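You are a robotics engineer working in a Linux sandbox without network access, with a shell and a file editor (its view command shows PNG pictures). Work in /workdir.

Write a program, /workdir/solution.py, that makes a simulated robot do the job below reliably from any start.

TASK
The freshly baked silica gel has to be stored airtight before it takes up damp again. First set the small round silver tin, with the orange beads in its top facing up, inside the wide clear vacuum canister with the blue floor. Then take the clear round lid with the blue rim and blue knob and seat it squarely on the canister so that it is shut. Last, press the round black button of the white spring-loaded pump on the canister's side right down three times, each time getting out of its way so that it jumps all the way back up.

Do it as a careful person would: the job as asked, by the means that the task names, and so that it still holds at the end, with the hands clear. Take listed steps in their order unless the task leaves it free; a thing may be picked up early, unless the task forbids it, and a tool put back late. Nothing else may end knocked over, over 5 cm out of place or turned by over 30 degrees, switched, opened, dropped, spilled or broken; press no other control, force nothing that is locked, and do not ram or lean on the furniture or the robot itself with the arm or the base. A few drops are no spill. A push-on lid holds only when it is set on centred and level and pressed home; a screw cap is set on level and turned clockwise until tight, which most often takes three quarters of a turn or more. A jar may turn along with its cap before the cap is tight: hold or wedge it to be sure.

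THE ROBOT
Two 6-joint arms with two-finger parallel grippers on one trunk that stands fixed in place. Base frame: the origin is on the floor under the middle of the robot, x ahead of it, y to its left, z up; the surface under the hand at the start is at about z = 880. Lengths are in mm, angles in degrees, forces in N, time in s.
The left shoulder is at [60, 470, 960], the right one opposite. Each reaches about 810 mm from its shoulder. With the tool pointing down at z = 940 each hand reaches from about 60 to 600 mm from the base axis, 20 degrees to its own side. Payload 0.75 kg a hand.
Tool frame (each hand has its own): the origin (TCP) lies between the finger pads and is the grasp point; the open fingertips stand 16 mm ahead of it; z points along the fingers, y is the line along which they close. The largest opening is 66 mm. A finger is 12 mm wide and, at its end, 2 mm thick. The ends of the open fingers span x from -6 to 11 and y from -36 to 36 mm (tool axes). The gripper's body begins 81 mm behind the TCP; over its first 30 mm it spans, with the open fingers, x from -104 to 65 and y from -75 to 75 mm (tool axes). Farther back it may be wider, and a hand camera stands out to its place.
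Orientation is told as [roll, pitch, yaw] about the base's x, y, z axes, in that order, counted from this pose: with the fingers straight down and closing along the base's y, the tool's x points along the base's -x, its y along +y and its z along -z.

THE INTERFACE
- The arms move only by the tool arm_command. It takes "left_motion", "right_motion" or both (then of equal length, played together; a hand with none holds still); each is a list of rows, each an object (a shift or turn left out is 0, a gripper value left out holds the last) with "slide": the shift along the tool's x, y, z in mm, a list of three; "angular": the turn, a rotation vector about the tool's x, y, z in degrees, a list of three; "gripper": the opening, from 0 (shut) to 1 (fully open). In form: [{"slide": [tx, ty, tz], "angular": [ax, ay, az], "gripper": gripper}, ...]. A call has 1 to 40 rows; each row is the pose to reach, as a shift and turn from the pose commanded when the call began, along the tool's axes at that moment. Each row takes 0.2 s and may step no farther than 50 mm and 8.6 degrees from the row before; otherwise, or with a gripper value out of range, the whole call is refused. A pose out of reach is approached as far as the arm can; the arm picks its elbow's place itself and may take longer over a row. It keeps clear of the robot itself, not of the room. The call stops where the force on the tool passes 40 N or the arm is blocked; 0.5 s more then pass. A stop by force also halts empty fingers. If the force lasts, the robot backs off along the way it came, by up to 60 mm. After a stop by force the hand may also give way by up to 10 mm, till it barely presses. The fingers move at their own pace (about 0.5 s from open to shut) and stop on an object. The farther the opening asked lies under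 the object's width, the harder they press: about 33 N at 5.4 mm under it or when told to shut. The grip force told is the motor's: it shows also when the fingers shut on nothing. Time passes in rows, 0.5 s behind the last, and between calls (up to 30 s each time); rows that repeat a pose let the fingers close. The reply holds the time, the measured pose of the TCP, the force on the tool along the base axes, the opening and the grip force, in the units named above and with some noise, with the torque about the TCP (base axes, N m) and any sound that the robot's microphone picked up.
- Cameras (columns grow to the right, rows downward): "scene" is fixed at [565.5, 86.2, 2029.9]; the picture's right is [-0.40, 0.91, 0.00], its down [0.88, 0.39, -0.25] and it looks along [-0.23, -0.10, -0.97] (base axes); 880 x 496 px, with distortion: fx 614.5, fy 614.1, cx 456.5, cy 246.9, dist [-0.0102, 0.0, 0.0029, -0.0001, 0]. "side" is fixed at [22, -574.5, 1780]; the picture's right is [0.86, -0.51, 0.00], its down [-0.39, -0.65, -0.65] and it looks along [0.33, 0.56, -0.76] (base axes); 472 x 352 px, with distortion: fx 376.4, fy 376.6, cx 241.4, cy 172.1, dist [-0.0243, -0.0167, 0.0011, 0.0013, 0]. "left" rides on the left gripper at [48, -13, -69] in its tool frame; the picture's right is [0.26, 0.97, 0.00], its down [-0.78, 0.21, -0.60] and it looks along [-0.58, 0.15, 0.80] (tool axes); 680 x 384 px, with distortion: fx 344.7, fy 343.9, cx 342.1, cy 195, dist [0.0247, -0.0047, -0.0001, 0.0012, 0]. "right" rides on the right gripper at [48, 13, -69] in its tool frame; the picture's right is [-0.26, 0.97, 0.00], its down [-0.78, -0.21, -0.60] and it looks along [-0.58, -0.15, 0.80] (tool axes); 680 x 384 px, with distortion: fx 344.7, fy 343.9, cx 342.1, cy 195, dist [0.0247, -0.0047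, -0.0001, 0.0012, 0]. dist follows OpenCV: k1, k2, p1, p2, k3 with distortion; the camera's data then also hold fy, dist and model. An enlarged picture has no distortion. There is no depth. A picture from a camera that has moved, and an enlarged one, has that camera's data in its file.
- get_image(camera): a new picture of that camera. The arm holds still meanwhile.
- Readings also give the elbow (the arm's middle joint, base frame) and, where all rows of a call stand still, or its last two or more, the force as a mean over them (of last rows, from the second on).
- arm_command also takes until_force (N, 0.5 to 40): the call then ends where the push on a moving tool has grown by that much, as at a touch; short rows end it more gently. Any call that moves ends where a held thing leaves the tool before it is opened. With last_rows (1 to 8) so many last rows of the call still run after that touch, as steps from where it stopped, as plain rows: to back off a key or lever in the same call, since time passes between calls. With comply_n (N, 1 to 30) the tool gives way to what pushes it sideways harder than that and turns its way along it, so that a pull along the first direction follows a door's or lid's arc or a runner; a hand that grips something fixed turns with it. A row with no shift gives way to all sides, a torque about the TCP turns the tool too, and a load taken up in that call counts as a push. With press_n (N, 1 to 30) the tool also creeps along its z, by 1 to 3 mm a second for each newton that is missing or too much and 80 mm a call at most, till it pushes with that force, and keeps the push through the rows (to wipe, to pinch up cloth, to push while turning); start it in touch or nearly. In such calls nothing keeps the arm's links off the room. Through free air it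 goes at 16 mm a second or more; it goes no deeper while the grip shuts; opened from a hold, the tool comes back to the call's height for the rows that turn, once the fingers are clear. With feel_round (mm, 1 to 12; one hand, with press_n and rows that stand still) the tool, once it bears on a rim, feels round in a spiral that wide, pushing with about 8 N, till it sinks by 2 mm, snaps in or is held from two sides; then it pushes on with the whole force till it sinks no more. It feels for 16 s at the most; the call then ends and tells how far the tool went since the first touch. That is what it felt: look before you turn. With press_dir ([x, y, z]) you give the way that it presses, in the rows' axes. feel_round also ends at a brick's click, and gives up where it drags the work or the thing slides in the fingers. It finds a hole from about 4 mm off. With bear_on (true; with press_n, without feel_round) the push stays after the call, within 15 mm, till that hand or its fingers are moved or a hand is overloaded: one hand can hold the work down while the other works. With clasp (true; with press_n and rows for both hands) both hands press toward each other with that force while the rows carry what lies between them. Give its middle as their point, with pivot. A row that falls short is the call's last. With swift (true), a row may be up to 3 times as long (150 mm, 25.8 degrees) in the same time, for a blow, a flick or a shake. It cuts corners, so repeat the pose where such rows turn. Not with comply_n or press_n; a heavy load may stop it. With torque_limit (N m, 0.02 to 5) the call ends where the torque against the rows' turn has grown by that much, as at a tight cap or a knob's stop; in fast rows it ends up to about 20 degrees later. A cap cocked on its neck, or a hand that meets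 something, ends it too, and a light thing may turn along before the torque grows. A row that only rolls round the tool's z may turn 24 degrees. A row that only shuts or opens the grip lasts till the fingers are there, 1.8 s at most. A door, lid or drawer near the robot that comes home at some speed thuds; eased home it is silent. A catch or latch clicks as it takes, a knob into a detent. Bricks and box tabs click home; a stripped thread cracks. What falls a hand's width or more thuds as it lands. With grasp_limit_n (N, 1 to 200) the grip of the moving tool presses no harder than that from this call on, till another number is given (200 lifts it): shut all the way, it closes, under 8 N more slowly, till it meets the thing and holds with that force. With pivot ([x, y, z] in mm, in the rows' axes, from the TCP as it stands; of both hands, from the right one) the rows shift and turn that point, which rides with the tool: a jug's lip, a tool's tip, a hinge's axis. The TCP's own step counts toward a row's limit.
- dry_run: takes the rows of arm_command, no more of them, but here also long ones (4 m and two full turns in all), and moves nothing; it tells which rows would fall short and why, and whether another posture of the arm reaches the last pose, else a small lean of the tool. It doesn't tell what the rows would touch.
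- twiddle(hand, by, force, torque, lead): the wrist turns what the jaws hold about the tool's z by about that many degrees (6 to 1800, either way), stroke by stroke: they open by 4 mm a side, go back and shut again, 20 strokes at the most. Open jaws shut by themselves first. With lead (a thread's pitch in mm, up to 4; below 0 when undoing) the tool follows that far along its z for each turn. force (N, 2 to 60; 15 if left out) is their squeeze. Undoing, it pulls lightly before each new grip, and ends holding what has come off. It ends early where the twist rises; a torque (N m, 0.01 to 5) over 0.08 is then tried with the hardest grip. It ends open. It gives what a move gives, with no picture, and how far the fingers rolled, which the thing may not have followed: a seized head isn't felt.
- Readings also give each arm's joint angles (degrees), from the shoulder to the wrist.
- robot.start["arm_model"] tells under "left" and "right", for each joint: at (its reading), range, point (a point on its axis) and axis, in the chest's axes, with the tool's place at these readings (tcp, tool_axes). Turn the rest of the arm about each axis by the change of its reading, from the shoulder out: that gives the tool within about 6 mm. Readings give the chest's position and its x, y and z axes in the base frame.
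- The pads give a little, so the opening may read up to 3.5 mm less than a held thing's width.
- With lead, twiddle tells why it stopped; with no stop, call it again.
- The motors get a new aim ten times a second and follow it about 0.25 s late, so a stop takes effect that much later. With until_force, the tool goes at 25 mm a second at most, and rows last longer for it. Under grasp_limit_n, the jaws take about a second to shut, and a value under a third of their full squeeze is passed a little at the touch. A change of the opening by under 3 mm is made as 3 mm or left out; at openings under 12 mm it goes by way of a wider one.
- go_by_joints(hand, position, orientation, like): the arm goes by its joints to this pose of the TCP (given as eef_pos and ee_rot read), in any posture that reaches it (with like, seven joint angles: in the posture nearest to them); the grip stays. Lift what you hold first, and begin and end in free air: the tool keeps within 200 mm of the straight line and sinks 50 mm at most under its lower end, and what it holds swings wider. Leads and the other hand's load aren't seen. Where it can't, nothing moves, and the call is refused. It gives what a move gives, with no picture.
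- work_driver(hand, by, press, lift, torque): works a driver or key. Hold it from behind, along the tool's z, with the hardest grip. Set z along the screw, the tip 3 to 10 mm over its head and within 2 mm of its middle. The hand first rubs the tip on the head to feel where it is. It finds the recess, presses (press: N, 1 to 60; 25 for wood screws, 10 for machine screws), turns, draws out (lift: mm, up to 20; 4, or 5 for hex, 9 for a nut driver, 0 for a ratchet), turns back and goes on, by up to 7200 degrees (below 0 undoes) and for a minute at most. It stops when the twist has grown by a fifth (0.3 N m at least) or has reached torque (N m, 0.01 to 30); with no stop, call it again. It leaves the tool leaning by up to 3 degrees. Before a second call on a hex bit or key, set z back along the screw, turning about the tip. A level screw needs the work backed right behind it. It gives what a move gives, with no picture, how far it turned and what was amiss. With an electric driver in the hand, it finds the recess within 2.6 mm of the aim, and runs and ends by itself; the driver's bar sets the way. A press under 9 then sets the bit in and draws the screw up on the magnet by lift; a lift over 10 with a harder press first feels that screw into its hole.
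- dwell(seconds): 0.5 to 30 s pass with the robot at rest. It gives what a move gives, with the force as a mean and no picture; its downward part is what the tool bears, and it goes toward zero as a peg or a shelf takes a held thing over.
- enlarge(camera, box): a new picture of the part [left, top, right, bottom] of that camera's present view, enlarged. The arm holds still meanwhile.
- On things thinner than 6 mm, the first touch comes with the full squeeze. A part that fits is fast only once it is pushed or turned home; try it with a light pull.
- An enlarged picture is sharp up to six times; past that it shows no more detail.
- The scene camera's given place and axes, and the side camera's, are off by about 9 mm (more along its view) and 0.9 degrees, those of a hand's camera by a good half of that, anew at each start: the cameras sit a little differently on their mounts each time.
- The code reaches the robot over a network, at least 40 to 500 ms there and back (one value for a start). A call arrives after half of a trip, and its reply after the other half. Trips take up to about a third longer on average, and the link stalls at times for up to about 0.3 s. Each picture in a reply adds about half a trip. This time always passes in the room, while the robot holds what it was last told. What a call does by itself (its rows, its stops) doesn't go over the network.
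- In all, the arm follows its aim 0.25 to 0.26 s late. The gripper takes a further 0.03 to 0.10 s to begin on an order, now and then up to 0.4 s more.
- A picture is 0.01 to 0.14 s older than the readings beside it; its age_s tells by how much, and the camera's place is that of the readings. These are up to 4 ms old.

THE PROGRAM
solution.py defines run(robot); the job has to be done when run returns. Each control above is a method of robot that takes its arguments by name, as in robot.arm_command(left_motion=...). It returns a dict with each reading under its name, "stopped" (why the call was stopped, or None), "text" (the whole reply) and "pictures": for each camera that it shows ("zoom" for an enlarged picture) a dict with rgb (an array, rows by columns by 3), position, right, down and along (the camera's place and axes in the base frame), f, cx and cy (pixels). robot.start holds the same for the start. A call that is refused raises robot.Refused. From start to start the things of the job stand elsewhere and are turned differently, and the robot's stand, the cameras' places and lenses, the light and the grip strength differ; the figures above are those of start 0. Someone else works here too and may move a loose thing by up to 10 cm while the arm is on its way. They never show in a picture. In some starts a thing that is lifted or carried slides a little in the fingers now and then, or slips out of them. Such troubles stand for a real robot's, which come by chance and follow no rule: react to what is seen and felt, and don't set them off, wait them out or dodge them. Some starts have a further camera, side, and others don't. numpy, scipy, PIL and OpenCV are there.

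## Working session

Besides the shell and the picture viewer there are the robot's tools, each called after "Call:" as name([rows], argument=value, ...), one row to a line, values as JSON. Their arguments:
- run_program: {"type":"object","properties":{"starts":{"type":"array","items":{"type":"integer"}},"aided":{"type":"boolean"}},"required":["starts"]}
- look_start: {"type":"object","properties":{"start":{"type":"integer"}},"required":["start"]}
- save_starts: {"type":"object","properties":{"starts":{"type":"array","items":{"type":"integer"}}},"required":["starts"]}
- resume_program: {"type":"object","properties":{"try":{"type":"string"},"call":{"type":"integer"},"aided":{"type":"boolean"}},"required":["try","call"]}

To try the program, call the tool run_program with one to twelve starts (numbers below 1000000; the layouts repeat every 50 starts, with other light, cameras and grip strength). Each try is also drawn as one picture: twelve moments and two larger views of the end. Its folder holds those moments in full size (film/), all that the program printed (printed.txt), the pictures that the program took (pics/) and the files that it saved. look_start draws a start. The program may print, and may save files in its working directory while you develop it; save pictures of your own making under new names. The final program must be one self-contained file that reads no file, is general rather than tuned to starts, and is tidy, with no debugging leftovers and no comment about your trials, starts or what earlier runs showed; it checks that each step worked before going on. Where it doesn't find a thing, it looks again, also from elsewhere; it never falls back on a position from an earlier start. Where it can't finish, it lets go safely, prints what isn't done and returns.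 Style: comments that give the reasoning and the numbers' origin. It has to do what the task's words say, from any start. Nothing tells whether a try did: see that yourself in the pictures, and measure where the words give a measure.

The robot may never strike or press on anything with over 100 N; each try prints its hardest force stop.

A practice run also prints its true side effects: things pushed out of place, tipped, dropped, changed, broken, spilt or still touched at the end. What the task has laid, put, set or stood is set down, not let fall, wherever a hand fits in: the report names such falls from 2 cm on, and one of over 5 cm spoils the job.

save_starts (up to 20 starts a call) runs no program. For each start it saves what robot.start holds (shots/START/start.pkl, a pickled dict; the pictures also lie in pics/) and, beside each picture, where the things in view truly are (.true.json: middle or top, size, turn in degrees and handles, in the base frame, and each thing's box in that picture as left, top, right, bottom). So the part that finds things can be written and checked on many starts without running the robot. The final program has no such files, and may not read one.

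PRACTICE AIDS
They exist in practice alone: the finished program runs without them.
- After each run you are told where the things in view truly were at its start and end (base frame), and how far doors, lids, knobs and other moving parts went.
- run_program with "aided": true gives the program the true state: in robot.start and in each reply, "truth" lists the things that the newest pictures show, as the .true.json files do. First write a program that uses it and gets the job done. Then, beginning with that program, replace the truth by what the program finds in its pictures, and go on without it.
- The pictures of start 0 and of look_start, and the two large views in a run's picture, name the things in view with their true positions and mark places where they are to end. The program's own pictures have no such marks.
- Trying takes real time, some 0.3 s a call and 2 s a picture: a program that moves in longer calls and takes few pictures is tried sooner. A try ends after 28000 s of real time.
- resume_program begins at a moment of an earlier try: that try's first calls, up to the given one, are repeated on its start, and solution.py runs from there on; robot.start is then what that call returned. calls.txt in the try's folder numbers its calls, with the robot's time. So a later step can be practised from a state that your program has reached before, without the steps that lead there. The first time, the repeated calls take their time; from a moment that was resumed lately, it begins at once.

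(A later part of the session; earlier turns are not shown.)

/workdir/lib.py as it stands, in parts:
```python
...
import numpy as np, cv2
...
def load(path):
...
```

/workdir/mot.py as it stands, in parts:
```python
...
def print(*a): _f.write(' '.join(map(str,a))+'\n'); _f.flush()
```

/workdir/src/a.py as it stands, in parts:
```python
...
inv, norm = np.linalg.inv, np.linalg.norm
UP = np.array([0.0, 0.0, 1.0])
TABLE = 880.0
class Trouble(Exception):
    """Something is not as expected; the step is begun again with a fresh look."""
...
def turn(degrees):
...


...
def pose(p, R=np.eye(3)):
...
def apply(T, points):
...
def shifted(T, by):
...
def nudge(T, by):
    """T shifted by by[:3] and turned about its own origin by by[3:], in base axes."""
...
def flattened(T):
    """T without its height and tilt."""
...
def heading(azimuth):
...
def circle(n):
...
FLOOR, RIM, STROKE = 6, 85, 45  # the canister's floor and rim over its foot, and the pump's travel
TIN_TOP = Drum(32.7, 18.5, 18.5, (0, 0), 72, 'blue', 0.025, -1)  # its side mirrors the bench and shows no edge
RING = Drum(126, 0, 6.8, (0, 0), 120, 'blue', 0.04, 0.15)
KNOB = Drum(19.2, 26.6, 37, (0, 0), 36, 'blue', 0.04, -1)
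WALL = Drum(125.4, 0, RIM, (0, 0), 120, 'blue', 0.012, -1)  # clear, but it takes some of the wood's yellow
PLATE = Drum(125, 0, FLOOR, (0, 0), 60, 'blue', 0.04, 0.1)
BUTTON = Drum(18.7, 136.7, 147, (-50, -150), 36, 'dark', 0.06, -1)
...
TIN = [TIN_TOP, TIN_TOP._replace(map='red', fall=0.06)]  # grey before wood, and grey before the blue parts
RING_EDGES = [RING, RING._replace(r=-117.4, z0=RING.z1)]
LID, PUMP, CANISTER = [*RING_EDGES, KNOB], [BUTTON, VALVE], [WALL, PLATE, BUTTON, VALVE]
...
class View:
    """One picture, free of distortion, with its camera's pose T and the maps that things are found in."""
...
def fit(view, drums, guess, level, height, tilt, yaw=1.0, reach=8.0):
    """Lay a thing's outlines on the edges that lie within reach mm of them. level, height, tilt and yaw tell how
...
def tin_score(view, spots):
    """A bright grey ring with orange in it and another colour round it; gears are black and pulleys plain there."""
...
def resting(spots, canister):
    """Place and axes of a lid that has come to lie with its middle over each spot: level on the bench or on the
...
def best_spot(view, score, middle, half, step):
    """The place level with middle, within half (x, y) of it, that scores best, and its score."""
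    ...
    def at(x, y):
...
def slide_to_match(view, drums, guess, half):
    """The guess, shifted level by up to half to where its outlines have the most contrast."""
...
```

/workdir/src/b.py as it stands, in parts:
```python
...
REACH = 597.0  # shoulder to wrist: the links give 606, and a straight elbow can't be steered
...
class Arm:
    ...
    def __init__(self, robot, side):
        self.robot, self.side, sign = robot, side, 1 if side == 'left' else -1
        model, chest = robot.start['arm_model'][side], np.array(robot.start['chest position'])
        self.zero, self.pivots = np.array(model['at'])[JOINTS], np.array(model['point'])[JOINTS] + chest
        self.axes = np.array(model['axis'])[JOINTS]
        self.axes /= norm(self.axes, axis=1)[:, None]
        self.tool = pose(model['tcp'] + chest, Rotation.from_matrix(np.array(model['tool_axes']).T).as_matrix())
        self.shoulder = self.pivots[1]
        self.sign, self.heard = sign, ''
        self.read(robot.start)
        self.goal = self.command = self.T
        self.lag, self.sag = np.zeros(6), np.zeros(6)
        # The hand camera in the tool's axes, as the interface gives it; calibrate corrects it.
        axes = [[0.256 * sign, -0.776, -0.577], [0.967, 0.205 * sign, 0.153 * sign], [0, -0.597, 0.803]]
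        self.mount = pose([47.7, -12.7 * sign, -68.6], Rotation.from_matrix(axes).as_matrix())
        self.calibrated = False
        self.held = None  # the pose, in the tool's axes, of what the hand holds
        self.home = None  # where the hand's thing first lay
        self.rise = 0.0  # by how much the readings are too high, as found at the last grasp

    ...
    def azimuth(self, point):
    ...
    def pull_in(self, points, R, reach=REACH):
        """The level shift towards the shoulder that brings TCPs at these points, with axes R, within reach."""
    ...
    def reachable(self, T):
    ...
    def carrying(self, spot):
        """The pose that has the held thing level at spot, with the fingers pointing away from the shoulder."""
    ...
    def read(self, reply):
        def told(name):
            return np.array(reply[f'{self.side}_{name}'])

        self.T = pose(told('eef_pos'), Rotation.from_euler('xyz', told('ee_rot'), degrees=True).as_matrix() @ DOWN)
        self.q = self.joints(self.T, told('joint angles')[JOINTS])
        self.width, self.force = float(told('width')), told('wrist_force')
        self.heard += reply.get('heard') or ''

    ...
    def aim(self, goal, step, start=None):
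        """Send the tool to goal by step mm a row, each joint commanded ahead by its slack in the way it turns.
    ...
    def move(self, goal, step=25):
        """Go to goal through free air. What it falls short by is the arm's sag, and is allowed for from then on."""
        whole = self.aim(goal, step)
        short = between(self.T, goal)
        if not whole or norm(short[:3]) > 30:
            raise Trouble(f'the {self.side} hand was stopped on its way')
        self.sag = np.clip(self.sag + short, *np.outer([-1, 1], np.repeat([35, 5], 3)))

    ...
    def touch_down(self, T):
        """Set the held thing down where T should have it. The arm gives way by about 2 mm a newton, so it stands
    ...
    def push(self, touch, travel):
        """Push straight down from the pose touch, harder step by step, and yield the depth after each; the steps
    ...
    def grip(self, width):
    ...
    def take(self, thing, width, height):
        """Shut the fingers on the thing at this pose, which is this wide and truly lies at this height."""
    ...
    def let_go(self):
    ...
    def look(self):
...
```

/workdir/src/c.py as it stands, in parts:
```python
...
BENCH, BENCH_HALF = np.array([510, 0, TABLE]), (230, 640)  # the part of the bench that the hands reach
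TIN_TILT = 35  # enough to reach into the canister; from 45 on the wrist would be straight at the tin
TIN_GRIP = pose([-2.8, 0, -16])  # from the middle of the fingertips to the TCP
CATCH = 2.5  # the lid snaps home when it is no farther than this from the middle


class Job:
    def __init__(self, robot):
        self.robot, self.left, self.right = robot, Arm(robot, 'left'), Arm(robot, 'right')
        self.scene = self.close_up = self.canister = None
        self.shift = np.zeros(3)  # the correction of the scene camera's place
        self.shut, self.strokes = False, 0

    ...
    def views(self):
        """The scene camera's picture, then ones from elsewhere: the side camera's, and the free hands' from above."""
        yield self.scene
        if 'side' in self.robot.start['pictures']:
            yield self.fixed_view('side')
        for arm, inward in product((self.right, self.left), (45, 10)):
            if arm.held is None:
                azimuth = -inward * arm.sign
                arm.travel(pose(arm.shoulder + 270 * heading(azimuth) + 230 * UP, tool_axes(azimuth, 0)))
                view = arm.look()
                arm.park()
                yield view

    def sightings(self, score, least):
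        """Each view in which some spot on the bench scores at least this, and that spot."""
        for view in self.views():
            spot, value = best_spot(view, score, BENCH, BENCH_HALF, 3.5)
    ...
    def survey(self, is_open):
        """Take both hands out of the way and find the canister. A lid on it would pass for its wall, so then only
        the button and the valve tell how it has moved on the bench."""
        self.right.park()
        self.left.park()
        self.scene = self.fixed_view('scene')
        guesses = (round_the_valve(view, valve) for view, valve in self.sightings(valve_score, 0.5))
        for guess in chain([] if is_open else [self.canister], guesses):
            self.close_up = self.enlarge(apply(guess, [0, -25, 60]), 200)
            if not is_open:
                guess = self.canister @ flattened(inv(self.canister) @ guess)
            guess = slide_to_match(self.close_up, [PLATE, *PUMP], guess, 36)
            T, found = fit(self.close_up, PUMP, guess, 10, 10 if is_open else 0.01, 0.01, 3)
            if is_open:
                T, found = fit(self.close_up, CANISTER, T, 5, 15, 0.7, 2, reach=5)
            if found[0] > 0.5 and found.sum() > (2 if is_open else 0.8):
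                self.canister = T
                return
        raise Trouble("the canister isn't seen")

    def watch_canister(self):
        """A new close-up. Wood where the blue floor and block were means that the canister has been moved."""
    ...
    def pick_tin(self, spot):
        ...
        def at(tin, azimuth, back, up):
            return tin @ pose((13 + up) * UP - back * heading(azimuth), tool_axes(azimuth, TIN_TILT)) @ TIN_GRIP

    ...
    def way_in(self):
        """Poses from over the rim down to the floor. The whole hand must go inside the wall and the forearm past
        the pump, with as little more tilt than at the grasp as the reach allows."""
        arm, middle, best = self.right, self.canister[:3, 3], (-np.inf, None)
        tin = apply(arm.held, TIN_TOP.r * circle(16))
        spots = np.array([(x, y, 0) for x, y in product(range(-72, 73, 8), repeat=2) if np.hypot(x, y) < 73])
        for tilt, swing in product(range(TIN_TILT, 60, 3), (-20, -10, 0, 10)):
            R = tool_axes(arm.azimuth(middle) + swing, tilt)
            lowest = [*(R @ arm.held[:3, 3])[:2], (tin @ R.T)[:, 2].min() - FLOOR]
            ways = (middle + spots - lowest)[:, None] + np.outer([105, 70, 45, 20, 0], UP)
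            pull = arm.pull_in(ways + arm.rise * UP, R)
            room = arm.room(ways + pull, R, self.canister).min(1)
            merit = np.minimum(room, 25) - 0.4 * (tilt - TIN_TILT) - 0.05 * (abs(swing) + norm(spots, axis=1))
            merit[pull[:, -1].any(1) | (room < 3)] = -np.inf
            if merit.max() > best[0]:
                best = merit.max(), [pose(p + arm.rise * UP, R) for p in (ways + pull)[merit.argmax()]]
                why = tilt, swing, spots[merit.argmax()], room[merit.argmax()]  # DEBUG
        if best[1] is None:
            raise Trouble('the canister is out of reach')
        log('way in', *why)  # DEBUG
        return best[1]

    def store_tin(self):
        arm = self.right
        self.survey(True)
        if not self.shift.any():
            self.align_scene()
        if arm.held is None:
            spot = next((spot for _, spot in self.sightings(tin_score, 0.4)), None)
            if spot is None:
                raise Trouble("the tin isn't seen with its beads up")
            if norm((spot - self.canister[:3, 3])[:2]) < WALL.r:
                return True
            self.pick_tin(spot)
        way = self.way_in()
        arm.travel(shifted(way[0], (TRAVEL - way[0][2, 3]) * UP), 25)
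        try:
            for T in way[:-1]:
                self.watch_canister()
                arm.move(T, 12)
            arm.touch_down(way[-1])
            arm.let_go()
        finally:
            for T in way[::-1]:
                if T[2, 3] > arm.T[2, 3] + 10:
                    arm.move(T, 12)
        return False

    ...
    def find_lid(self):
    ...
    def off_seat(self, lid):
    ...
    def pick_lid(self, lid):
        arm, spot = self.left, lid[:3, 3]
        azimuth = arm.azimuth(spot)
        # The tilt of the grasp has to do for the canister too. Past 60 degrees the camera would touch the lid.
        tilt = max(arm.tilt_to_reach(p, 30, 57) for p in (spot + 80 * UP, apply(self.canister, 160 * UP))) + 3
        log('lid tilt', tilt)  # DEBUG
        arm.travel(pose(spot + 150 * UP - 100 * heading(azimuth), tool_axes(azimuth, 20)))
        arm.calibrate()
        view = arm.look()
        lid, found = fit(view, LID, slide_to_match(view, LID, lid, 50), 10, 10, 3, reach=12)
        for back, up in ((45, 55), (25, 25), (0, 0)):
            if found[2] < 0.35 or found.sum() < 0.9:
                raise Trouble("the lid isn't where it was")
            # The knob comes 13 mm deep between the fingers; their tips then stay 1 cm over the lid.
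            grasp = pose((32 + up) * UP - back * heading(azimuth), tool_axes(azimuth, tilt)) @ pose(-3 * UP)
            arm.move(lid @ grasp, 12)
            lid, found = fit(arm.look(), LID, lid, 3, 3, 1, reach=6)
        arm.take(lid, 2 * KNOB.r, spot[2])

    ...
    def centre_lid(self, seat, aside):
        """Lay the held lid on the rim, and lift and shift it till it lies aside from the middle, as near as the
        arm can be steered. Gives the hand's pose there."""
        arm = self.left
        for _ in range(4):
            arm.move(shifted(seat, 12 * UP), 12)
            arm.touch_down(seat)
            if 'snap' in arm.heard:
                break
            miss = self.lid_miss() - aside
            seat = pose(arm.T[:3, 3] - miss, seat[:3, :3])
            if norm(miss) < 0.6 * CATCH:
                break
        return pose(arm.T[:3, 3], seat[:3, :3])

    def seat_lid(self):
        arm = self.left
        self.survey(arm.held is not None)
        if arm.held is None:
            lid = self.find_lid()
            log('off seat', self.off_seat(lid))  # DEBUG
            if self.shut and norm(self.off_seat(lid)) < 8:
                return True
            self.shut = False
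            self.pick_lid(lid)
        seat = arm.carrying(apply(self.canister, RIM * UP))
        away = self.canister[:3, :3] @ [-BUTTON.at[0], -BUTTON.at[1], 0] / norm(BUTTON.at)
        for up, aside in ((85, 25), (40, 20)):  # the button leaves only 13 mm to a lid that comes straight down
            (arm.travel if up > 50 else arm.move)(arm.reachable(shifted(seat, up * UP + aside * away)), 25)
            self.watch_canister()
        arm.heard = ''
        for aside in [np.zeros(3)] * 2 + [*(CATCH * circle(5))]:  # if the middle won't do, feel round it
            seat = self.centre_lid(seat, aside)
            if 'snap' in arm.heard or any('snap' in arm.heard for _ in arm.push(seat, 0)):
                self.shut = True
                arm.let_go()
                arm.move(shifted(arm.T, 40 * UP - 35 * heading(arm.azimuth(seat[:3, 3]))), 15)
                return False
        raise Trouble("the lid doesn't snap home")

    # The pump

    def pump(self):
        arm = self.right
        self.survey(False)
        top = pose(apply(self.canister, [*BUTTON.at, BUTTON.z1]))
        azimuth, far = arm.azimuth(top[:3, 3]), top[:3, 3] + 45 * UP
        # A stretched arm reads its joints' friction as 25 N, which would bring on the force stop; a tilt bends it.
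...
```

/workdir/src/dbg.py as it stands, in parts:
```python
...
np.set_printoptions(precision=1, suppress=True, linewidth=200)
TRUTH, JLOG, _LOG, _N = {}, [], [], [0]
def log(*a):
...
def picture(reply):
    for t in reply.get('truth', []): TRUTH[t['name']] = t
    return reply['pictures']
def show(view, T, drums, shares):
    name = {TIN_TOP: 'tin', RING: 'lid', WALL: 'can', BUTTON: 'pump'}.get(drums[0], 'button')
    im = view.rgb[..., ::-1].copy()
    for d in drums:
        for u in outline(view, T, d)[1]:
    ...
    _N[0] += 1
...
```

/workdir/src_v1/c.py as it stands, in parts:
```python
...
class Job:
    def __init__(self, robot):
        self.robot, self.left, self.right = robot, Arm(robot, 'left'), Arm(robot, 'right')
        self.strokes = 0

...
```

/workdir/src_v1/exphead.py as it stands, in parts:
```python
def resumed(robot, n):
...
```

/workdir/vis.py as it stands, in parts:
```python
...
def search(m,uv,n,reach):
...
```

```bash
cd /workdir && cat > e1.py <<'E'

def run(robot):
    job = resumed(robot, 3)
    arm = job.right
    def tin():
        r = robot.get_image(camera='right'); picture(r)
        t = TRUTH['silica gel tin']; print('tin', t['centre'], t['tilt'], t['yaw'], 'hand', arm.T[:3, 3], arm.width, arm.force)
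    tin()
    T = arm.T
    arm.move(shifted(T, 22 * UP), 12); tin()
    arm.move(shifted(T, 22 * UP), 12); tin()
    arm.move(shifted(T, 2 * UP), 8); tin()
    arm.aim(nudge(T, np.array([0, 0, -10, 0, 0, 8.])), 3); tin()
    arm.move(nudge(T, np.array([0, 0, 22, 0, 0, 8.])), 12); tin()
    arm.grip(55); tin()
E
cat src/a.py src/b.py src/c.py src/dbg.py src/exphead.py e1.py > solution.py
```

```text
(no output)
```

Call:
resume_program(try="runs/021_start3", call=44, aided=true)

```text
start 3: the program ran to its end; ended at 66 s after 13 calls; force stops 0; side effects: none; picture: runs/023_start3/film.png
truly, at the start (base frame, mm): silica gel tin middle [352.0, -226.0, 891.0], turned 165.0 degrees; vacuum canister inside top [490.0, 60.0, 886.0], turned 0.0 degrees; canister lid middle [450.0, 350.0, 898.0], turned 90.0 degrees; vacuum canister middle [490.0, 37.0, 922.0], turned 0.0 degrees; vacuum pump middle [440.0, -90.0, 1014.0], slid to -0.0 (shut 0.0, open 45.0); air valve middle [545.0, -90.0, 922.0], slid to -0.0 (shut 0.0, open 2.0)
truly, at the end (base frame, mm): silica gel tin middle [532.0, 108.0, 897.0], turned 165.0 degrees; vacuum canister inside top [490.0, 60.0, 886.0], turned 0.0 degrees; canister lid middle [450.0, 350.0, 898.0], turned 90.0 degrees; vacuum canister middle [490.0, 37.0, 922.0], turned 0.0 degrees; vacuum pump middle [440.0, -90.0, 1014.0], slid to -0.0 (shut 0.0, open 45.0); air valve middle [545.0, -90.0, 922.0], slid to -0.0 (shut 0.0, open 2.0); belt pulley middle [610.0, 250.0, 889.0], turned -79.0 degrees; printed gear middle [623.0, -108.0, 893.0], turned 162.0 degrees; belt pulley middle [685.0, 215.0, 889.0], turned 174.0 degrees; printed gear middle [688.0, -109.0, 893.0], turned 28.0 degrees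; printed gear middle [623.0, -170.0, 893.0], turned 75.0 degrees; belt pulley middle [680.0, 285.0, 889.0], turned -147.0 degrees; test cube middle [785.0, 85.0, 890.0], turned 151.0 degrees; parts tray middle [655.0, -170.0, 889.0], turned -90.0 degrees; test cube middle [795.0, 25.0, 890.0], turned 34.0 degrees; test cube middle [795.0, 140.0, 890.0], turned 88.0 degrees
truly, parts that move: vacuum pump slides from 0 (shut) to 45 (open) mm: -0 at the start, -0 to -0 on the way, -0 at the end; air valve slides from 0 (shut) to 2 (open) mm: -0 at the start, -0 to -0 on the way, -0 at the end
tin [507.0, 78.0, 897.0] 0 -174.0 hand [500.9  69.1 919.3] 66.0 [-0.4  1.8  3. ]
tin [507.0, 76.0, 903.0] 1 -174.0 hand [501.   68.  925.2] 66.0 [-16.2 -18.6  -2.3]
tin [507.0, 77.0, 911.0] 1 -174.0 hand [501.2  68.9 933.1] 66.0 [23.3 27.  -0.2]
tin [507.0, 78.0, 897.0] 0 -173.0 hand [501.1  69.6 917. ] 66.0 [20.3 25.1  3.5]
tin [507.0, 78.0, 897.0] 0 -167.0 hand [502.3  67.8 911.5] 66.0 [-13.1 -13.    4.1]
tin [506.0, 78.0, 912.0] 1 -166.0 hand [500.2  67.7 929.6] 66.0 [-22.1 -24.9  -4.5]
tin [532.0, 108.0, 897.0] 0 165.0 hand [500.   67.6 930.4] 53.7 [-20.1 -23.1  -3.5]
```

```bash
cd /workdir && python3 - <<'E'
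import re,glob,pickle,numpy as np
from lib import *
for d in sorted(glob.glob('runs/02[01]_start*')):
    L=open(d+'/log.txt').read().split('\n')
    for i,l in enumerate(L):
        if l.startswith('way in') and 'tin H' in L[i-2]:
            n=int(re.search(r'fit(\d+)',L[i-2]).group(1))
            v,T,tr=load(f'{d}/fit_{n:03d}_tin.pkl')
            w=float(re.search(r' w ([\d.]+)',L[i-1]).group(1))
            m=[x for x in L if x.startswith('right mount')][-1]
            x=np.array([float(a) for a in re.search(r'\[(.*)\]',m).group(1).split()])
            axes=np.array([[-0.256,-0.776,-0.577],[0.967,-0.205,-0.153],[0,-0.597,0.803]])
            mount=nudge(pose([47.7,12.7,-68.6],Rotation.from_matrix(axes).as_matrix()),x)
            tool=v.T@inv(mount)
            tip=apply(inv(T)@tool,[-2.06,0,16]); h=(inv(T)@tool)[:3,2]*[1,1,0]; h/=norm(h)
            print(d[5:],w,'past',round(tip@h,1),'side',round(tip@np.cross(UP,h),1),'z',round(tip[2],1))
E
cat > e1.py <<'E'

def run(robot):
    job = resumed(robot, 3)
    arm = job.right
    def tin():
        r = robot.get_image(camera='right'); picture(r)
        t = TRUTH['silica gel tin']; print('tin', t['centre'], t['tilt'], t['yaw'], 'hand', arm.T[:3, 3], arm.width, arm.force)
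    tin()
    T = arm.T
    h = heading(arm.azimuth(T[:3, 3]))
    arm.move(shifted(T, 22 * UP), 12); tin()
    arm.move(shifted(T, 22 * UP), 12); tin()
    arm.move(shifted(T, 2 * UP), 8); tin()
    arm.aim(shifted(T, -12 * UP - 6 * h), 3); tin()
    arm.move(shifted(T, 22 * UP - 6 * h), 12); tin()
E
cat src/a.py src/b.py src/c.py src/dbg.py src/exphead.py e1.py > solution.py
```

```text
020_start19 64.6 past 3.7 side -0.1 z 14.2
020_start22 64.4 past 3.8 side -0.0 z 13.9
020_start8 63.9 past 3.0 side 1.4 z 16.5
021_start17 63.8 past 2.0 side -0.3 z 14.9
021_start2 64.3 past 1.9 side 0.3 z 15.0
021_start20 63.9 past 3.1 side -0.9 z 15.6
021_start28 64.2 past 5.0 side -0.0 z 15.1
021_start3 64.8 past 0.5 side 0.2 z 15.7
021_start3 64.2 past 4.4 side 0.1 z 16.0
021_start30 64.4 past 2.5 side 0.2 z 15.6
021_start33 63.7 past 2.2 side 0.1 z 15.3
021_start38 64.3 past 5.4 side 0.5 z 15.2
021_start4 64.5 past -0.2 side 0.1 z 15.3
021_start5 64.3 past 2.0 side -0.1 z 13.6
021_start6 63.8 past 3.5 side 0.4 z 13.9
```

Call:
resume_program(try="runs/021_start3", call=44, aided=true)

```text
start 3: the program ran to its end; ended at 65 s after 11 calls; force stops 0; side effects: none; picture: runs/024_start3/film.png
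truly, at the start (base frame, mm): silica gel tin middle [352.0, -226.0, 891.0], turned 165.0 degrees; vacuum canister inside top [490.0, 60.0, 886.0], turned 0.0 degrees; canister lid middle [450.0, 350.0, 898.0], turned 90.0 degrees; vacuum canister middle [490.0, 37.0, 922.0], turned 0.0 degrees; vacuum pump middle [440.0, -90.0, 1014.0], slid to -0.0 (shut 0.0, open 45.0); air valve middle [545.0, -90.0, 922.0], slid to -0.0 (shut 0.0, open 2.0)
truly, at the end (base frame, mm): silica gel tin middle [507.0, 77.0, 897.0], turned -173.0 degrees; vacuum canister inside top [490.0, 60.0, 886.0], turned 0.0 degrees; canister lid middle [450.0, 350.0, 898.0], turned 90.0 degrees; vacuum canister middle [490.0, 37.0, 922.0], turned 0.0 degrees; vacuum pump middle [440.0, -90.0, 1014.0], slid to -0.0 (shut 0.0, open 45.0); air valve middle [545.0, -90.0, 922.0], slid to -0.0 (shut 0.0, open 2.0); printed gear middle [623.0, -108.0, 893.0], turned 162.0 degrees; belt pulley middle [610.0, 250.0, 889.0], turned -79.0 degrees; belt pulley middle [685.0, 215.0, 889.0], turned 174.0 degrees; printed gear middle [688.0, -109.0, 893.0], turned 28.0 degrees; printed gear middle [623.0, -170.0, 893.0], turned 75.0 degrees; belt pulley middle [680.0, 285.0, 889.0], turned -147.0 degrees; parts tray middle [655.0, -170.0, 889.0], turned -90.0 degrees; test cube middle [785.0, 85.0, 890.0], turned 151.0 degrees; test cube middle [795.0, 25.0, 890.0], turned 34.0 degrees; printed gear middle [687.0, -170.0, 893.0], turned -78.0 degrees
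truly, parts that move: vacuum pump slides from 0 (shut) to 45 (open) mm: -0 at the start, -0 to -0 on the way, -0 at the end; air valve slides from 0 (shut) to 2 (open) mm: -0 at the start, -0 to -0 on the way, -0 at the end
tin [507.0, 78.0, 897.0] 0 -174.0 hand [500.9  69.1 919.3] 66.0 [-0.4  1.8  3. ]
tin [507.0, 76.0, 903.0] 1 -174.0 hand [501.   68.  925.2] 66.0 [-16.2 -18.6  -2.3]
tin [507.0, 77.0, 911.0] 1 -174.0 hand [501.2  68.9 933.1] 66.0 [23.3 27.  -0.2]
tin [507.0, 78.0, 897.0] 0 -173.0 hand [501.1  69.6 917. ] 66.0 [20.3 25.1  3.5]
tin [506.0, 77.0, 897.0] 0 -173.0 hand [498.   64.9 910.8] 66.0 [20.7 26.4  4.5]
tin [507.0, 77.0, 897.0] 0 -173.0 hand [498.2  64.4 946.1] 66.0 [-13.  -16.2  -5.9]
```

```bash
cd /workdir && cat > t8.py <<'E'
from lib import *
import re
for d in sorted(glob.glob('runs/02[01]_start*')):
    v,T0,tr=load(d+'/fit_002_can.pkl')
    _,P,_=load(d+'/fit_001_pump.pkl')
    out=[]
    for dz in (-16,0,16):
        ray=(P[:3,3]-v.T[:3,3]); ray/=ray[2]
        T,f=fit(v,CANISTER,shifted(P,dz*ray),5,15,0.7,2,reach=5)
        out.append(f'{T[2,3]:.1f} {f[:2].round(2)}')
    T,f=fit(v,[PLATE,*PUMP],P,5,15,0.7,2,reach=5)
    m=re.search(r'lid S \[(.*?)\]',open(d+'/log.txt').read()); s=re.search(r'shift \[(.*?)\]',open(d+'/log.txt').read())
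    lz=float(m.group(1).split()[2])-float(s.group(1).split()[2]) if m else 0
    print(d[5:],f'pump {P[2,3]:.1f} lid {lz:.1f} |',' | '.join(out),f'| plate {T[2,3]:.1f} {f[0]:.2f}')
E
python3 t8.py
```

```text
020_start19 pump 867.0 lid 867.8 | 864.7 [0.81 0.45] | 864.8 [0.81 0.45] | 864.8 [0.81 0.45] | plate 868.2 0.48
020_start22 pump 884.4 lid 879.9 | 879.5 [0.82 0.58] | 879.4 [0.82 0.58] | 879.5 [0.82 0.58] | plate 883.0 0.73
020_start8 pump 894.9 lid 900.7 | 897.2 [0.8  0.47] | 897.3 [0.8  0.45] | 897.4 [0.8  0.45] | plate 897.8 0.45
021_start17 pump 878.3 lid 884.7 | 883.7 [0.9  0.52] | 883.8 [0.9  0.52] | 883.9 [0.89 0.55] | plate 884.8 0.52
021_start2 pump 903.2 lid 897.7 | 896.6 [0.82 0.55] | 896.7 [0.81 0.55] | 896.7 [0.81 0.57] | plate 900.4 0.65
021_start20 pump 884.8 lid 885.4 | 863.7 [0.48 0.42] | 876.5 [0.8  0.48] | 876.6 [0.8  0.55] | plate 881.7 0.80
021_start28 pump 894.4 lid 881.5 | 881.3 [0.78 0.68] | 881.3 [0.78 0.68] | 881.4 [0.78 0.67] | plate 884.1 0.75
021_start3 pump 877.6 lid 877.4 | 877.2 [0.81 0.45] | 877.3 [0.81 0.47] | 877.4 [0.81 0.45] | plate 879.1 0.48
021_start30 pump 875.1 lid 872.7 | 871.2 [0.8  0.63] | 871.3 [0.8  0.63] | 871.3 [0.8  0.63] | plate 873.7 0.63
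021_start33 pump 888.4 lid 900.3 | 897.5 [0.8  0.53] | 897.6 [0.8  0.53] | 897.6 [0.8  0.53] | plate 899.4 0.53
021_start38 pump 871.3 lid 882.2 | 862.3 [0.48 0.35] | 877.4 [0.58 0.68] | 877.5 [0.58 0.68] | plate 879.9 0.68
021_start4 pump 880.6 lid 893.5 | 870.5 [0.57 0.37] | 870.7 [0.55 0.37] | 870.7 [0.54 0.33] | plate 893.6 0.70
021_start5 pump 883.6 lid 877.3 | 876.2 [0.79 0.43] | 876.2 [0.8  0.43] | 876.3 [0.8  0.45] | plate 880.2 0.47
021_start6 pump 865.4 lid 869.6 | 868.1 [0.79 0.63] | 868.2 [0.79 0.67] | 868.2 [0.79 0.67] | plate 870.3 0.67
021_start7 pump 882.6 lid 0.0 | 887.7 [0.84 0.77] | 887.7 [0.84 0.77] | 887.8 [0.84 0.77] | plate 890.7 0.82
```

```bash
cd /workdir && cat > t9.py <<'E'
from lib import *
import re
res=[]
for d in sorted(glob.glob('runs/02[01]_start*')):
    L=open(d+'/log.txt').read()
    if '===== pump' not in L: continue
    a,b=L.split('===== seat_lid'); b=b.split('===== pump')[0]
    nc=int(re.findall(r'fit(\d+) can S',a)[-1])
    v,T0,tr=load(f'{d}/fit_{nc:03d}_can.pkl'); _,P,_=load(f'{d}/fit_{nc-1:03d}_pump.pkl')
    npump=int(re.findall(r'fit(\d+) pump S',b)[-1]); 
    v2,P2,_=load(f'{d}/fit_{npump:03d}_pump.pkl')
    A=T0
    B=fit(v,[PLATE,*PUMP],P,5,15,0.7,2,reach=5)[0]
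    C=fit(v,CANISTER,B,2,1,0.7,1,reach=2)[0]
    row=[]
    for T in (A,B,C):
        g=T@flattened(inv(T)@P2)
        K=fit(v2,PUMP,g,4,0.01,0.01,1,reach=5)[0]
        lid,f=fit(v2,RING_EDGES,K@pose((RIM+1)*UP),4,1,0.5,reach=4)
        row.append(np.r_[apply(inv(K),lid[:3,3])-RIM*UP,f.sum()])
    print(d[5:],*row); res.append(row)
res=np.array(res); print(res.mean(0),res.std(0),sep='\n')
E
python3 t9.py
```

```text
020_start19 [ 0.56 -0.7   0.85  1.77] [ 0.32 -2.16 -1.16  1.72] [ 0.55 -1.15  0.26  1.75]
020_start22 [-0.03 -0.13  1.29  1.88] [ 0.23 -0.47 -1.3   1.88] [ 0.14 -0.26  0.29  1.88]
020_start8 [ 0.92 -0.27  1.62  1.66] [ 0.72 -0.62  1.51  1.64] [ 0.89 -0.39  1.59  1.67]
021_start17 [-0.33 -0.23  1.    1.98] [-0.21 -0.28  0.39  1.98] [-0.19 -0.25  0.73  1.98]
021_start2 [-0.39  0.27  1.1   1.83] [-0.02 -0.99 -2.15  1.84] [-0.48 -0.12  0.01  1.83]
021_start20 [-0.    0.11  0.69  1.82] [ 0.3  -0.95 -0.54  1.82] [-0.6  -0.27 -0.6   1.82]
021_start28 [-0.02 -0.22  0.51  1.88] [ 0.25 -0.42 -1.28  1.88] [ 0.09 -0.29 -0.04  1.88]
021_start3 [-0.14 -0.25  0.33  1.75] [-0.13 -0.63 -0.4   1.72] [-0.15 -0.42 -0.02  1.73]
021_start30 [-0.04 -0.24  0.28  1.78] [-0.22 -0.99 -1.45  1.73] [-0.03 -0.56 -0.43  1.77]
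021_start33 [ 0.31 -0.42  0.93  1.78] [ 0.12 -1.13 -0.21  1.76] [ 0.35 -0.71  0.55  1.78]
021_start38 [0.31 0.09 0.21 1.56] [ 0.31 -0.65 -1.6   1.57] [ 0.23 -0.3  -0.79  1.57]
021_start5 [ 0.19 -0.4   0.55  1.72] [-0.06 -1.33 -0.92  1.68] [ 0.26 -0.75  0.12  1.69]
021_start6 [ 0.02 -0.15  0.32  1.81] [ 0.07 -0.91 -1.05  1.8 ] [ 0.17 -0.54 -0.3   1.8 ]
[[ 0.1  -0.19  0.74  1.79]
 [ 0.13 -0.89 -0.78  1.77]
 [ 0.09 -0.46  0.11  1.78]]
[[0.34 0.24 0.42 0.1 ]
 [0.25 0.47 0.92 0.11]
 [0.39 0.27 0.6  0.1 ]]
```

```bash
cd /workdir && cat > t10.py <<'E'
from lib import *
import re
rng=np.random.default_rng(0)
def old(view,guess):
    seen=slide_to_match(view,CANISTER,guess,55)
    for reach in (14,8): seen,found=fit(view,CANISTER,seen,10,10,3,3,reach=reach)
    return seen,found
def one(view,guess,drums):
    seen=slide_to_match(view,drums,guess,55)
    for reach in (14,8): seen,found=fit(view,CANISTER,seen,10,10,3,3,reach=reach)
    return seen,found
def staged(view,guess,drums):
    seen=slide_to_match(view,drums,guess,55)
    seen,found=fit(view,[PLATE,*PUMP],seen,10,10,3,3,reach=14)
    return fit(view,CANISTER,seen,10,10,3,3,reach=8)
for d in sorted(glob.glob('runs/02[01]_start*')):
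    v,T0,tr=load(d+'/fit_003_can.pkl')
    _,S,_=load(d+'/fit_002_can.pkl')
    true=np.array(tr['vacuum canister inside']['top'])
    row=[]
    for f in (old,lambda v,g:one(v,g,[BUTTON]),lambda v,g:staged(v,g,[BUTTON]),lambda v,g:staged(v,g,[PLATE,BUTTON,BUTTON])):
        g=pose([*S[:2,3],TABLE],S[:3,:3]); t=time.time()
        seen,found=f(v,g)
        hand=v.T[:3,3]
        level=hand+flattened(S)[:3,:3]@seen[:3,:3].T@(seen[:3,3]-hand)
        row.append(f'{found.sum():.2f} {(level-true+[0,0,6]).round(0)}')
    print(d[5:],' | '.join(row),round(time.time()-t,2))
E
python3 t10.py
```

```text
020_start19 2.60 [ 3. -5.  2.] | 2.59 [ 3. -5.  2.] | 2.60 [ 3. -5.  2.] | 2.60 [ 3. -5.  2.] 0.05
020_start22 2.85 [ 4. -5.  0.] | 2.85 [ 4. -5.  0.] | 2.85 [ 4. -5.  0.] | 2.85 [ 4. -5.  0.] 0.05
020_start8 3.08 [-7. 13. -5.] | 3.08 [-7. 13. -5.] | 3.08 [-7. 13. -5.] | 3.08 [-7. 13. -5.] 0.05
021_start17 2.40 [-0. -1.  0.] | 2.40 [-0. -1.  0.] | 2.40 [-0. -1.  0.] | 2.40 [-0. -1.  0.] 0.04
021_start2 2.82 [ 5. -3.  1.] | 2.81 [ 5. -3.  1.] | 2.82 [ 5. -3.  1.] | 2.82 [ 5. -3.  1.] 0.04
021_start20 3.10 [-3.  6. -3.] | 3.10 [-3.  6. -3.] | 3.10 [-3.  6. -3.] | 3.10 [-3.  6. -3.] 0.05
021_start28 2.49 [ 1. -1. -1.] | 2.49 [ 1. -1. -1.] | 2.49 [ 1. -1. -1.] | 2.49 [ 1. -1. -1.] 0.04
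021_start3 2.81 [ 4. -7.  1.] | 2.81 [ 4. -7.  1.] | 2.85 [ 4. -7.  1.] | 2.85 [ 4. -7.  1.] 0.04
021_start30 1.83 [ 4. -1. -1.] | 1.83 [ 4. -1. -1.] | 1.83 [ 4. -1. -1.] | 1.83 [ 4. -1. -1.] 0.04
021_start33 2.72 [-4.  6. -1.] | 2.77 [-4.  6. -1.] | 2.73 [-4.  6. -1.] | 2.73 [-4.  6. -1.] 0.04
021_start38 2.82 [ 5.  2. -2.] | 2.82 [ 5.  2. -2.] | 2.83 [ 5.  2. -2.] | 2.83 [ 5.  2. -2.] 0.05
021_start4 2.52 [ 2. -2.  1.] | 2.52 [ 2. -2.  1.] | 2.56 [ 2. -2.  1.] | 2.56 [ 2. -2.  1.] 0.04
021_start5 2.81 [ 1. -4.  2.] | 2.81 [ 1. -4.  2.] | 2.81 [ 1. -4.  2.] | 2.81 [ 1. -4.  2.] 0.04
021_start6 2.57 [ 6. -5.  0.] | 2.56 [ 6. -5.  0.] | 2.57 [ 6. -5.  0.] | 2.57 [ 6. -5.  0.] 0.04
021_start7 1.00 [44. 43. 14.] | 2.85 [-3.  8. -2.] | 2.85 [-3.  8. -2.] | 2.85 [-3.  8. -2.] 0.04
```

```bash
cd /workdir && cat >> t10.py <<'E'
print()
fs={'old':old,'one':lambda v,g:one(v,g,[BUTTON]),'st':lambda v,g:staged(v,g,[BUTTON]),'st2':lambda v,g:staged(v,g,[PLATE,BUTTON,BUTTON]),'st3':lambda v,g:staged(v,g,PUMP)}
bad={k:0 for k in fs}; n=0
for d in sorted(glob.glob('runs/02[01]_start*')):
    v,T0,tr=load(d+'/fit_003_can.pkl'); _,S,_=load(d+'/fit_002_can.pkl')
    true=np.array(tr['vacuum canister inside']['top']); C=v.T
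    for k in range(8):
        v.T=nudge(C,np.r_[rng.normal(0,3,3),rng.normal(0,2,3)])
        g=pose([*(true[:2]+rng.normal(0,14,2)),TABLE],S[:3,:3]); n+=1
        for name,f in fs.items():
            seen,found=f(v,g)
            bad[name]+= norm((inv(v.T)@seen-inv(C)@(T0 if '_start7' not in d else staged(v,pose([*true[:2],TABLE],S[:3,:3]),[BUTTON])[0]))[:3,3])>4 and '_start7' not in d
print(n,bad)
E
python3 t10.py | tail -1
```

```text
120 {'old': np.int64(16), 'one': np.int64(15), 'st': np.int64(16), 'st2': np.int64(16), 'st3': np.int64(19)}
```

```bash
cd /workdir && cat > t11.py <<'E'
exec(open('t10.py').read().split('for d in')[0])
fs={'old':old,'one':lambda v,g:one(v,g,[BUTTON]),'st':lambda v,g:staged(v,g,[BUTTON]),'st2':lambda v,g:staged(v,g,[PLATE,BUTTON,BUTTON]),'st3':lambda v,g:staged(v,g,PUMP)}
for d in sorted(glob.glob('runs/02[01]_start*')):
    v,T0,tr=load(d+'/fit_003_can.pkl'); _,S,_=load(d+'/fit_002_can.pkl')
    true=np.array(tr['vacuum canister inside']['top']); C=v.T
    ref,fr=staged(v,pose([*S[:2,3],TABLE],S[:3,:3]),[BUTTON])
    for k in range(8):
        x=np.r_[rng.normal(0,3,3),rng.normal(0,2,3)]; v.T=nudge(C,x)
        e=rng.normal(0,14,2); g=pose([*(true[:2]+e),TABLE],S[:3,:3])
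        r=[f(v,g) for f in fs.values()]
        errs=[norm((inv(v.T)@s-inv(C)@ref)[:3,3]) for s,_ in r]
        if max(errs)>4: print(d[5:],x[3:].round(0),e.round(0),np.round(errs),np.round([f.sum() for _,f in r],1),round(fr.sum(),1))
E
python3 t11.py
```

```text
020_start19 [ 0. -5. -0.] [-17. -10.] [7. 0. 0. 0. 0.] [1.3 2.6 2.6 2.6 2.6] 2.6
020_start19 [-1. -1. -2.] [24. -7.] [ 0.  0.  0.  0. 75.] [2.6 2.6 2.6 2.6 0.6] 2.6
020_start22 [-3.  1.  2.] [ -2. -15.] [ 2. 20.  0.  0.  0.] [2.2 1.7 2.8 2.8 2.8] 2.8
020_start22 [-2.  3.  1.] [12. 16.] [ 0. 12.  0.  0.  0.] [2.8 0.9 2.8 2.8 2.8] 2.8
020_start8 [ 3.  1. -1.] [-27. -18.] [20. 20. 12. 12. 12.] [1.8 1.9 1.8 1.9 1.9] 3.1
021_start17 [ 1.  2. -1.] [  2. -18.] [ 0.  0.  0.  0. 88.] [2.4 2.4 2.4 2.4 0.6] 2.4
021_start17 [ 6. -0. -4.] [-9.  9.] [17.  0. 13. 13. 13.] [1.1 2.4 1.3 1.3 1.3] 2.4
021_start2 [-3.  1.  2.] [-13.   8.] [27. 27.  8.  8.  8.] [1.1 1.1 1.9 1.9 1.9] 2.8
021_start3 [ 3. -1. -1.] [-55.   6.] [ 0.  0. 19. 19. 19.] [2.8 2.8 1.3 1.3 1.3] 2.9
021_start3 [1. 3. 1.] [-24. -10.] [ 0.  0. 16. 16. 16.] [2.8 2.8 1.1 1.1 1.1] 2.9
021_start30 [-2.  4.  4.] [-24.  -2.] [39. 34. 20. 20. 20.] [0.9 0.7 0.7 0.7 0.7] 1.8
021_start30 [ 1. -1.  4.] [11. -3.] [ 0.  0.  0.  0. 84.] [1.8 1.8 1.8 1.8 1. ] 1.8
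021_start33 [-0. -2. -3.] [-22.   1.] [ 0. 26. 26. 26. 26.] [2.7 1.2 1.1 1.1 1.1] 2.7
021_start33 [5. 1. 2.] [ 3. 11.] [40.  0.  0.  0.  0.] [1.  2.8 2.8 2.8 2.8] 2.7
021_start33 [-0. -0. -1.] [ -4. -11.] [12.  0.  0.  0.  0.] [1.2 2.7 2.8 2.7 2.8] 2.7
021_start38 [-1. -1. -5.] [  1. -18.] [23. 23. 16. 16. 16.] [1.1 1.1 1.2 1.2 1.2] 2.8
021_start38 [-1.  3.  1.] [14. -5.] [16. 16. 11. 11. 11.] [1.3 1.3 1.2 1.2 1.2] 2.8
021_start38 [-4. -2.  3.] [18. -5.] [15. 15.  0.  0.  0.] [1.2 1.2 2.8 2.8 2.8] 2.8
021_start38 [-3.  3.  1.] [-35.  -4.] [22. 22. 16. 16. 16.] [1.2 1.2 1.2 1.2 1.2] 2.8
021_start4 [3. 1. 5.] [ 3. 12.] [21. 21. 24. 24. 24.] [1.3 1.3 1.3 1.3 1.3] 2.6
021_start7 [-0. -1.  3.] [  8. -25.] [29.  0.  0.  0.  0.] [1.  2.8 2.8 2.8 2.8] 2.8
021_start7 [ 1. -0.  0.] [-16.  -3.] [32.  0.  0.  0.  0.] [1.1 2.8 2.8 2.8 2.8] 2.8
021_start7 [ 0. -6. -1.] [-4. -6.] [22. 35. 31. 31. 31.] [0.7 1.1 1.1 1.1 1.1] 2.8
021_start7 [ 2. -2. -1.] [-3.  8.] [ 0.  0. 21. 21.  0.] [2.8 2.8 1.  1.  2.8] 2.8
```

```bash
cd /workdir && cat > t11.py <<'E'
exec(open('t10.py').read().split('for d in')[0])
def multi(view,guess,drums,a=4):
    eye=view.T[:3,3]; out=[]
    for x,y in product((-a,0,a),repeat=2):
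        g=pose(eye,turn([x,y,0]))@shifted(guess,-eye)
        seen=slide_to_match(view,drums,g,55)
        for reach in (14,8): seen,found=fit(view,CANISTER,seen,10,10,3,3,reach=reach)
        out.append((seen,found))
    return max(out,key=lambda o:o[1].sum())
fs={'b':lambda v,g:multi(v,g,[BUTTON]),'c':lambda v,g:multi(v,g,CANISTER)}
n=0;t=time.time()
for d in sorted(glob.glob('runs/02[01]_start*')):
    v,T0,tr=load(d+'/fit_003_can.pkl'); _,S,_=load(d+'/fit_002_can.pkl')
    true=np.array(tr['vacuum canister inside']['top']); C=v.T
    ref,fr=staged(v,pose([*S[:2,3],TABLE],S[:3,:3]),[BUTTON])
    for k in range(8):
        x=np.r_[rng.normal(0,3,3),rng.normal(0,2,3)]; v.T=nudge(C,x)
        e=rng.normal(0,14,2); g=pose([*(true[:2]+e),TABLE],S[:3,:3])
        r=[f(v,g) for f in fs.values()]; n+=1
        errs=[norm((inv(v.T)@s-inv(C)@ref)[:3,3]) for s,_ in r]
        if max(errs)>4: print(d[5:],x[3:].round(0),e.round(0),np.round(errs),np.round([f.sum() for _,f in r],1),round(fr.sum(),1))
print(n,(time.time()-t)/n/2)
E
python3 t11.py
```

```text
120 0.41381445427735647
```

```bash
cd /workdir && python3 - <<'E'
import re
def sub(path, old, new):
    s=open(path).read(); assert s.count(old)==1,(path,old,s.count(old)); open(path,'w').write(s.replace(old,new))
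a,b,c='src/a.py','src/b.py','src/c.py'
open(a,'a').write('''

def search_and_fit(view, drums, guess, half):
    """For a hand's first look. Its camera may be turned by 6 degrees from the reading, and a fit that begins so far
    off may settle on the wrong edges, so the best of several beginnings is taken."""
    eye = view.T[:3, 3]
    starts = (pose(eye, turn([x, y, 0])) @ shifted(guess, -eye) for x, y in product((-4, 0, 4), repeat=2))
    QUIET.append(1)  # DEBUG
    fits = [fit(view, drums, slide_to_match(view, drums, T, half), 10, 10, 3, 3, reach=14) for T in starts]
    QUIET.pop()  # DEBUG
    return fit(view, drums, max(fits, key=lambda found: found[1].sum())[0], 10, 10, 3, 3)
''')
sub('src/dbg.py',"TRUTH, JLOG, _LOG, _N = {}, [], [], [0]","TRUTH, JLOG, _LOG, _N, QUIET = {}, [], [], [0], []")
sub('src/dbg.py',"    name = {TIN_TOP: 'tin', RING: 'lid', WALL: 'can', BUTTON: 'pump'}","    if QUIET: return\n    name = {TIN_TOP: 'tin', RING: 'lid', WALL: 'can', PLATE: 'plate', BUTTON: 'pump'}")
sub('src/dbg.py',"    return reply['pictures']","    if reply.get('heard'): log('PICTURE HEARD', reply['heard'])\n    return reply['pictures']")
sub(b,'''        """Go to goal through free air. What it falls short by is the arm's sag, and is allowed for from then on."""
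        whole = self.aim(goal, step)
''','''        """Go to goal through free air. What it falls short by is the arm's sag, and is allowed for from then on.
        A stretched arm reads its joints' friction as up to 40 N, so a single stop doesn't prove an obstacle."""
        whole = self.aim(goal, step) or self.aim(goal, step / 2)
''')
sub(c,'''            T, found = fit(self.close_up, PUMP, guess, 10, 10 if is_open else 0.01, 0.01, 3)
            if is_open:
                T, found = fit(self.close_up, CANISTER, T, 5, 15, 0.7, 2, reach=5)
''','''            T, found = fit(self.close_up, PUMP, guess, 10, 10 if is_open else 0.01, 0.01, 3)
            if is_open:  # the faint wall comes last, lest it settle on a stronger edge close by
                T, found = fit(self.close_up, [PLATE, *PUMP], T, 5, 15, 0.7, 2, reach=5)
                T, found = fit(self.close_up, CANISTER, T, 2, 1, 0.7, 1, reach=2)
''')
sub(c,"if found[0] > 0.5 and found.sum() > (2 if is_open else 0.8):","if found.sum() > (2 if is_open else 0.8):")
sub(c,'''        view = arm.look()
        seen = slide_to_match(view, CANISTER, pose([*middle[:2], TABLE], self.canister[:3, :3]), 55)
        for reach in (14, 8):
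            seen, found = fit(view, CANISTER, seen, 10, 10, 3, 3, reach=reach)
        self.watch_canister()
        if found.sum() < 1.2:
''','''        seen, found = search_and_fit(arm.look(), CANISTER, pose([*middle[:2], TABLE], self.canister[:3, :3]), 55)
        self.watch_canister()
        if found.sum() < 1.4:
''')
sub(c,'''        view = arm.look()
        lid, found = fit(view, LID, slide_to_match(view, LID, lid, 50), 10, 10, 3, reach=12)
''','''        lid, found = search_and_fit(arm.look(), LID, lid, 50)
''')
sub(c,"        arm.take(lid, 2 * KNOB.r, spot[2])","        arm.take(lid, 2 * KNOB.r, resting(np.array([[*spot[:2], TABLE]]), self.canister)[0][0, 2])")
sub(c,'''        the pump, with as little more tilt than at the grasp as the reach allows."""''','''        the pump, with as little more tilt than at the grasp as the reach allows, and better with a bent elbow."""''')
sub(c,"for tilt, swing in product(range(TIN_TILT, 60, 3), (-20, -10, 0, 10)):","for tilt, swing, reach in product(range(TIN_TILT, 60, 3), (-20, -10, 0, 10), (REACH - 17, REACH)):")
sub(c,"pull = arm.pull_in(ways + arm.rise * UP, R)","pull = arm.pull_in(ways + arm.rise * UP, R, reach)")
sub(c,"merit = np.minimum(room, 25) - 0.4 * (tilt - TIN_TILT) - 0.05 * (abs(swing) + norm(spots, axis=1))","merit = np.minimum(room, 25) - 0.4 * (tilt + reach) - 0.05 * (abs(swing) + norm(spots, axis=1))")
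sub(c,"why = tilt, swing,","why = tilt, swing, reach,")
sub(c,'''    def store_tin(self):
''','''    def leave_tin(self):
        """Across the corners of its facets the tin is just as wide as the open hand, and may stay wedged in it.
        So the fingers slide down as they draw back, which has the floor hold the tin by friction."""
        arm = self.right
        arm.let_go()
        tin, ahead = pose((arm.T @ inv(TIN_GRIP))[:3, 3] - TIN_HEIGHT * UP), arm.T[:3, 2] * [1, 1, 0]
        low = shifted(arm.T, -7 * ahead / norm(ahead))
        for _ in range(3):
            arm.aim(shifted(low, -10 * UP), 3)
            arm.move(shifted(low, 22 * UP), 12)
            if fit(arm.look(), TIN, tin, 4, 4, 3)[1].sum() > 0.4:
                return
            arm.move(shifted(low, 3 * ahead), 12)
        raise Trouble("the tin isn't seen standing free")

    def store_tin(self):
''')
sub(c,'''            arm.touch_down(way[-1])
            arm.let_go()
''','''            arm.touch_down(way[-1])
            self.leave_tin()
''')
sub(c,"TIN_GRIP = pose([-2.8, 0, -16])  # from the middle of the fingertips to the TCP\n","TIN_GRIP = pose([-2.8, 0, -16])  # from the middle of the fingertips to the TCP\nTIN_HEIGHT = 13  # of the fingertips' middle on the tin's side\n")
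sub(c,"pose((13 + up) * UP","pose((TIN_HEIGHT + up) * UP")
sub(c,"self.sightings(tin_score, 0.4)","self.sightings(tin_score, 0.7)")
s=open(c).read()
i,j=s.index('    def seat_lid(self):'),s.index('    # The pump')
s=s[:i]+'''    def press_lid_home(self):
        arm = self.left
        seat = arm.carrying(apply(self.canister, RIM * UP))
        away = self.canister[:3, :3] @ [-BUTTON.at[0], -BUTTON.at[1], 0] / norm(BUTTON.at)
        for up, aside in ((85, 25), (40, 20)):  # the button leaves only 13 mm to a lid that comes straight down
            (arm.travel if up > 50 else arm.move)(arm.reachable(shifted(seat, up * UP + aside * away)), 25)
            self.watch_canister()
        for aside in [np.zeros(3)] * 2 + [*(CATCH * circle(5))]:  # if the middle won't do, feel round it
            seat = self.centre_lid(seat, aside)
            if arm.snapped or any(arm.snapped for _ in arm.push(seat, 0)) or arm.snapped:
                return
        raise Trouble("the lid doesn't snap home")

    def seat_lid(self):
        arm = self.left
        self.survey(arm.held is not None)
        if arm.held is None:
            lid = self.find_lid()
            log('off seat', self.off_seat(lid))  # DEBUG
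            if arm.snapped and norm(self.off_seat(lid)) < 8:
                return True
            arm.snapped = False
            self.pick_lid(lid)
        try:
            if not arm.snapped:
                self.press_lid_home()
        finally:
            if arm.snapped:  # whatever else has happened: the lid would now lift the canister with it
                arm.let_go()
                arm.move(shifted(arm.T, 40 * UP - 35 * heading(arm.azimuth(arm.T[:3, 3]))), 15)
        return False

'''+s[j:]
s=s.replace("if 'snap' in arm.heard:","if arm.snapped:").replace("self.shut, self.strokes = False, 0","self.strokes = 0")
open(c,'w').write(s)
sub(b,"        self.sign, self.heard = sign, ''\n","        self.sign, self.snapped = sign, False\n")
sub(b,"self.heard += reply.get('heard') or ''","self.snapped |= 'snap' in (reply.get('heard') or '')")
E
sh mk.sh; cat > t12.py <<'E'
from lib import *
import json
for n in range(40):
    s=pickle.load(open(f'shots/{n}/start.pkl','rb')); row=[]
    for cam in ('scene','side'):
        if cam not in s['pictures']: continue
        tr={t['name']:t for t in json.load(open(glob.glob(f'shots/{n}/pics/*{cam}.true.json')[0]))}
        v=View(s['pictures'][cam]); 
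        if 'silica gel tin' not in tr: row.append(f'{cam} hidden'); continue
        p=np.array(tr['silica gel tin']['centre'])
        spot,val=best_spot(v,tin_score,BENCH,BENCH_HALF,3.5)
        def sc(v,sp): return tin_score(v,sp)*(norm((sp-p)[:,:2],axis=1)>70)
        s2,v2=best_spot(v,sc,BENCH,BENCH_HALF,3.5)
        row.append(f'{cam} {val:.2f} err {norm((spot-p)[:2]):.0f} other {v2:.2f} {s2[:2].round()}')
    print(n,' | '.join(row))
E
python3 t12.py
```

```text
Traceback (most recent call last):
  File "/workdir/t12.py", line 7, in <module>
    tr={t['name']:t for t in json.load(open(glob.glob(f'shots/{n}/pics/*{cam}.true.json')[0]))}
        ~^^^^^^^^
TypeError: string indices must be integers, not 'str'
```

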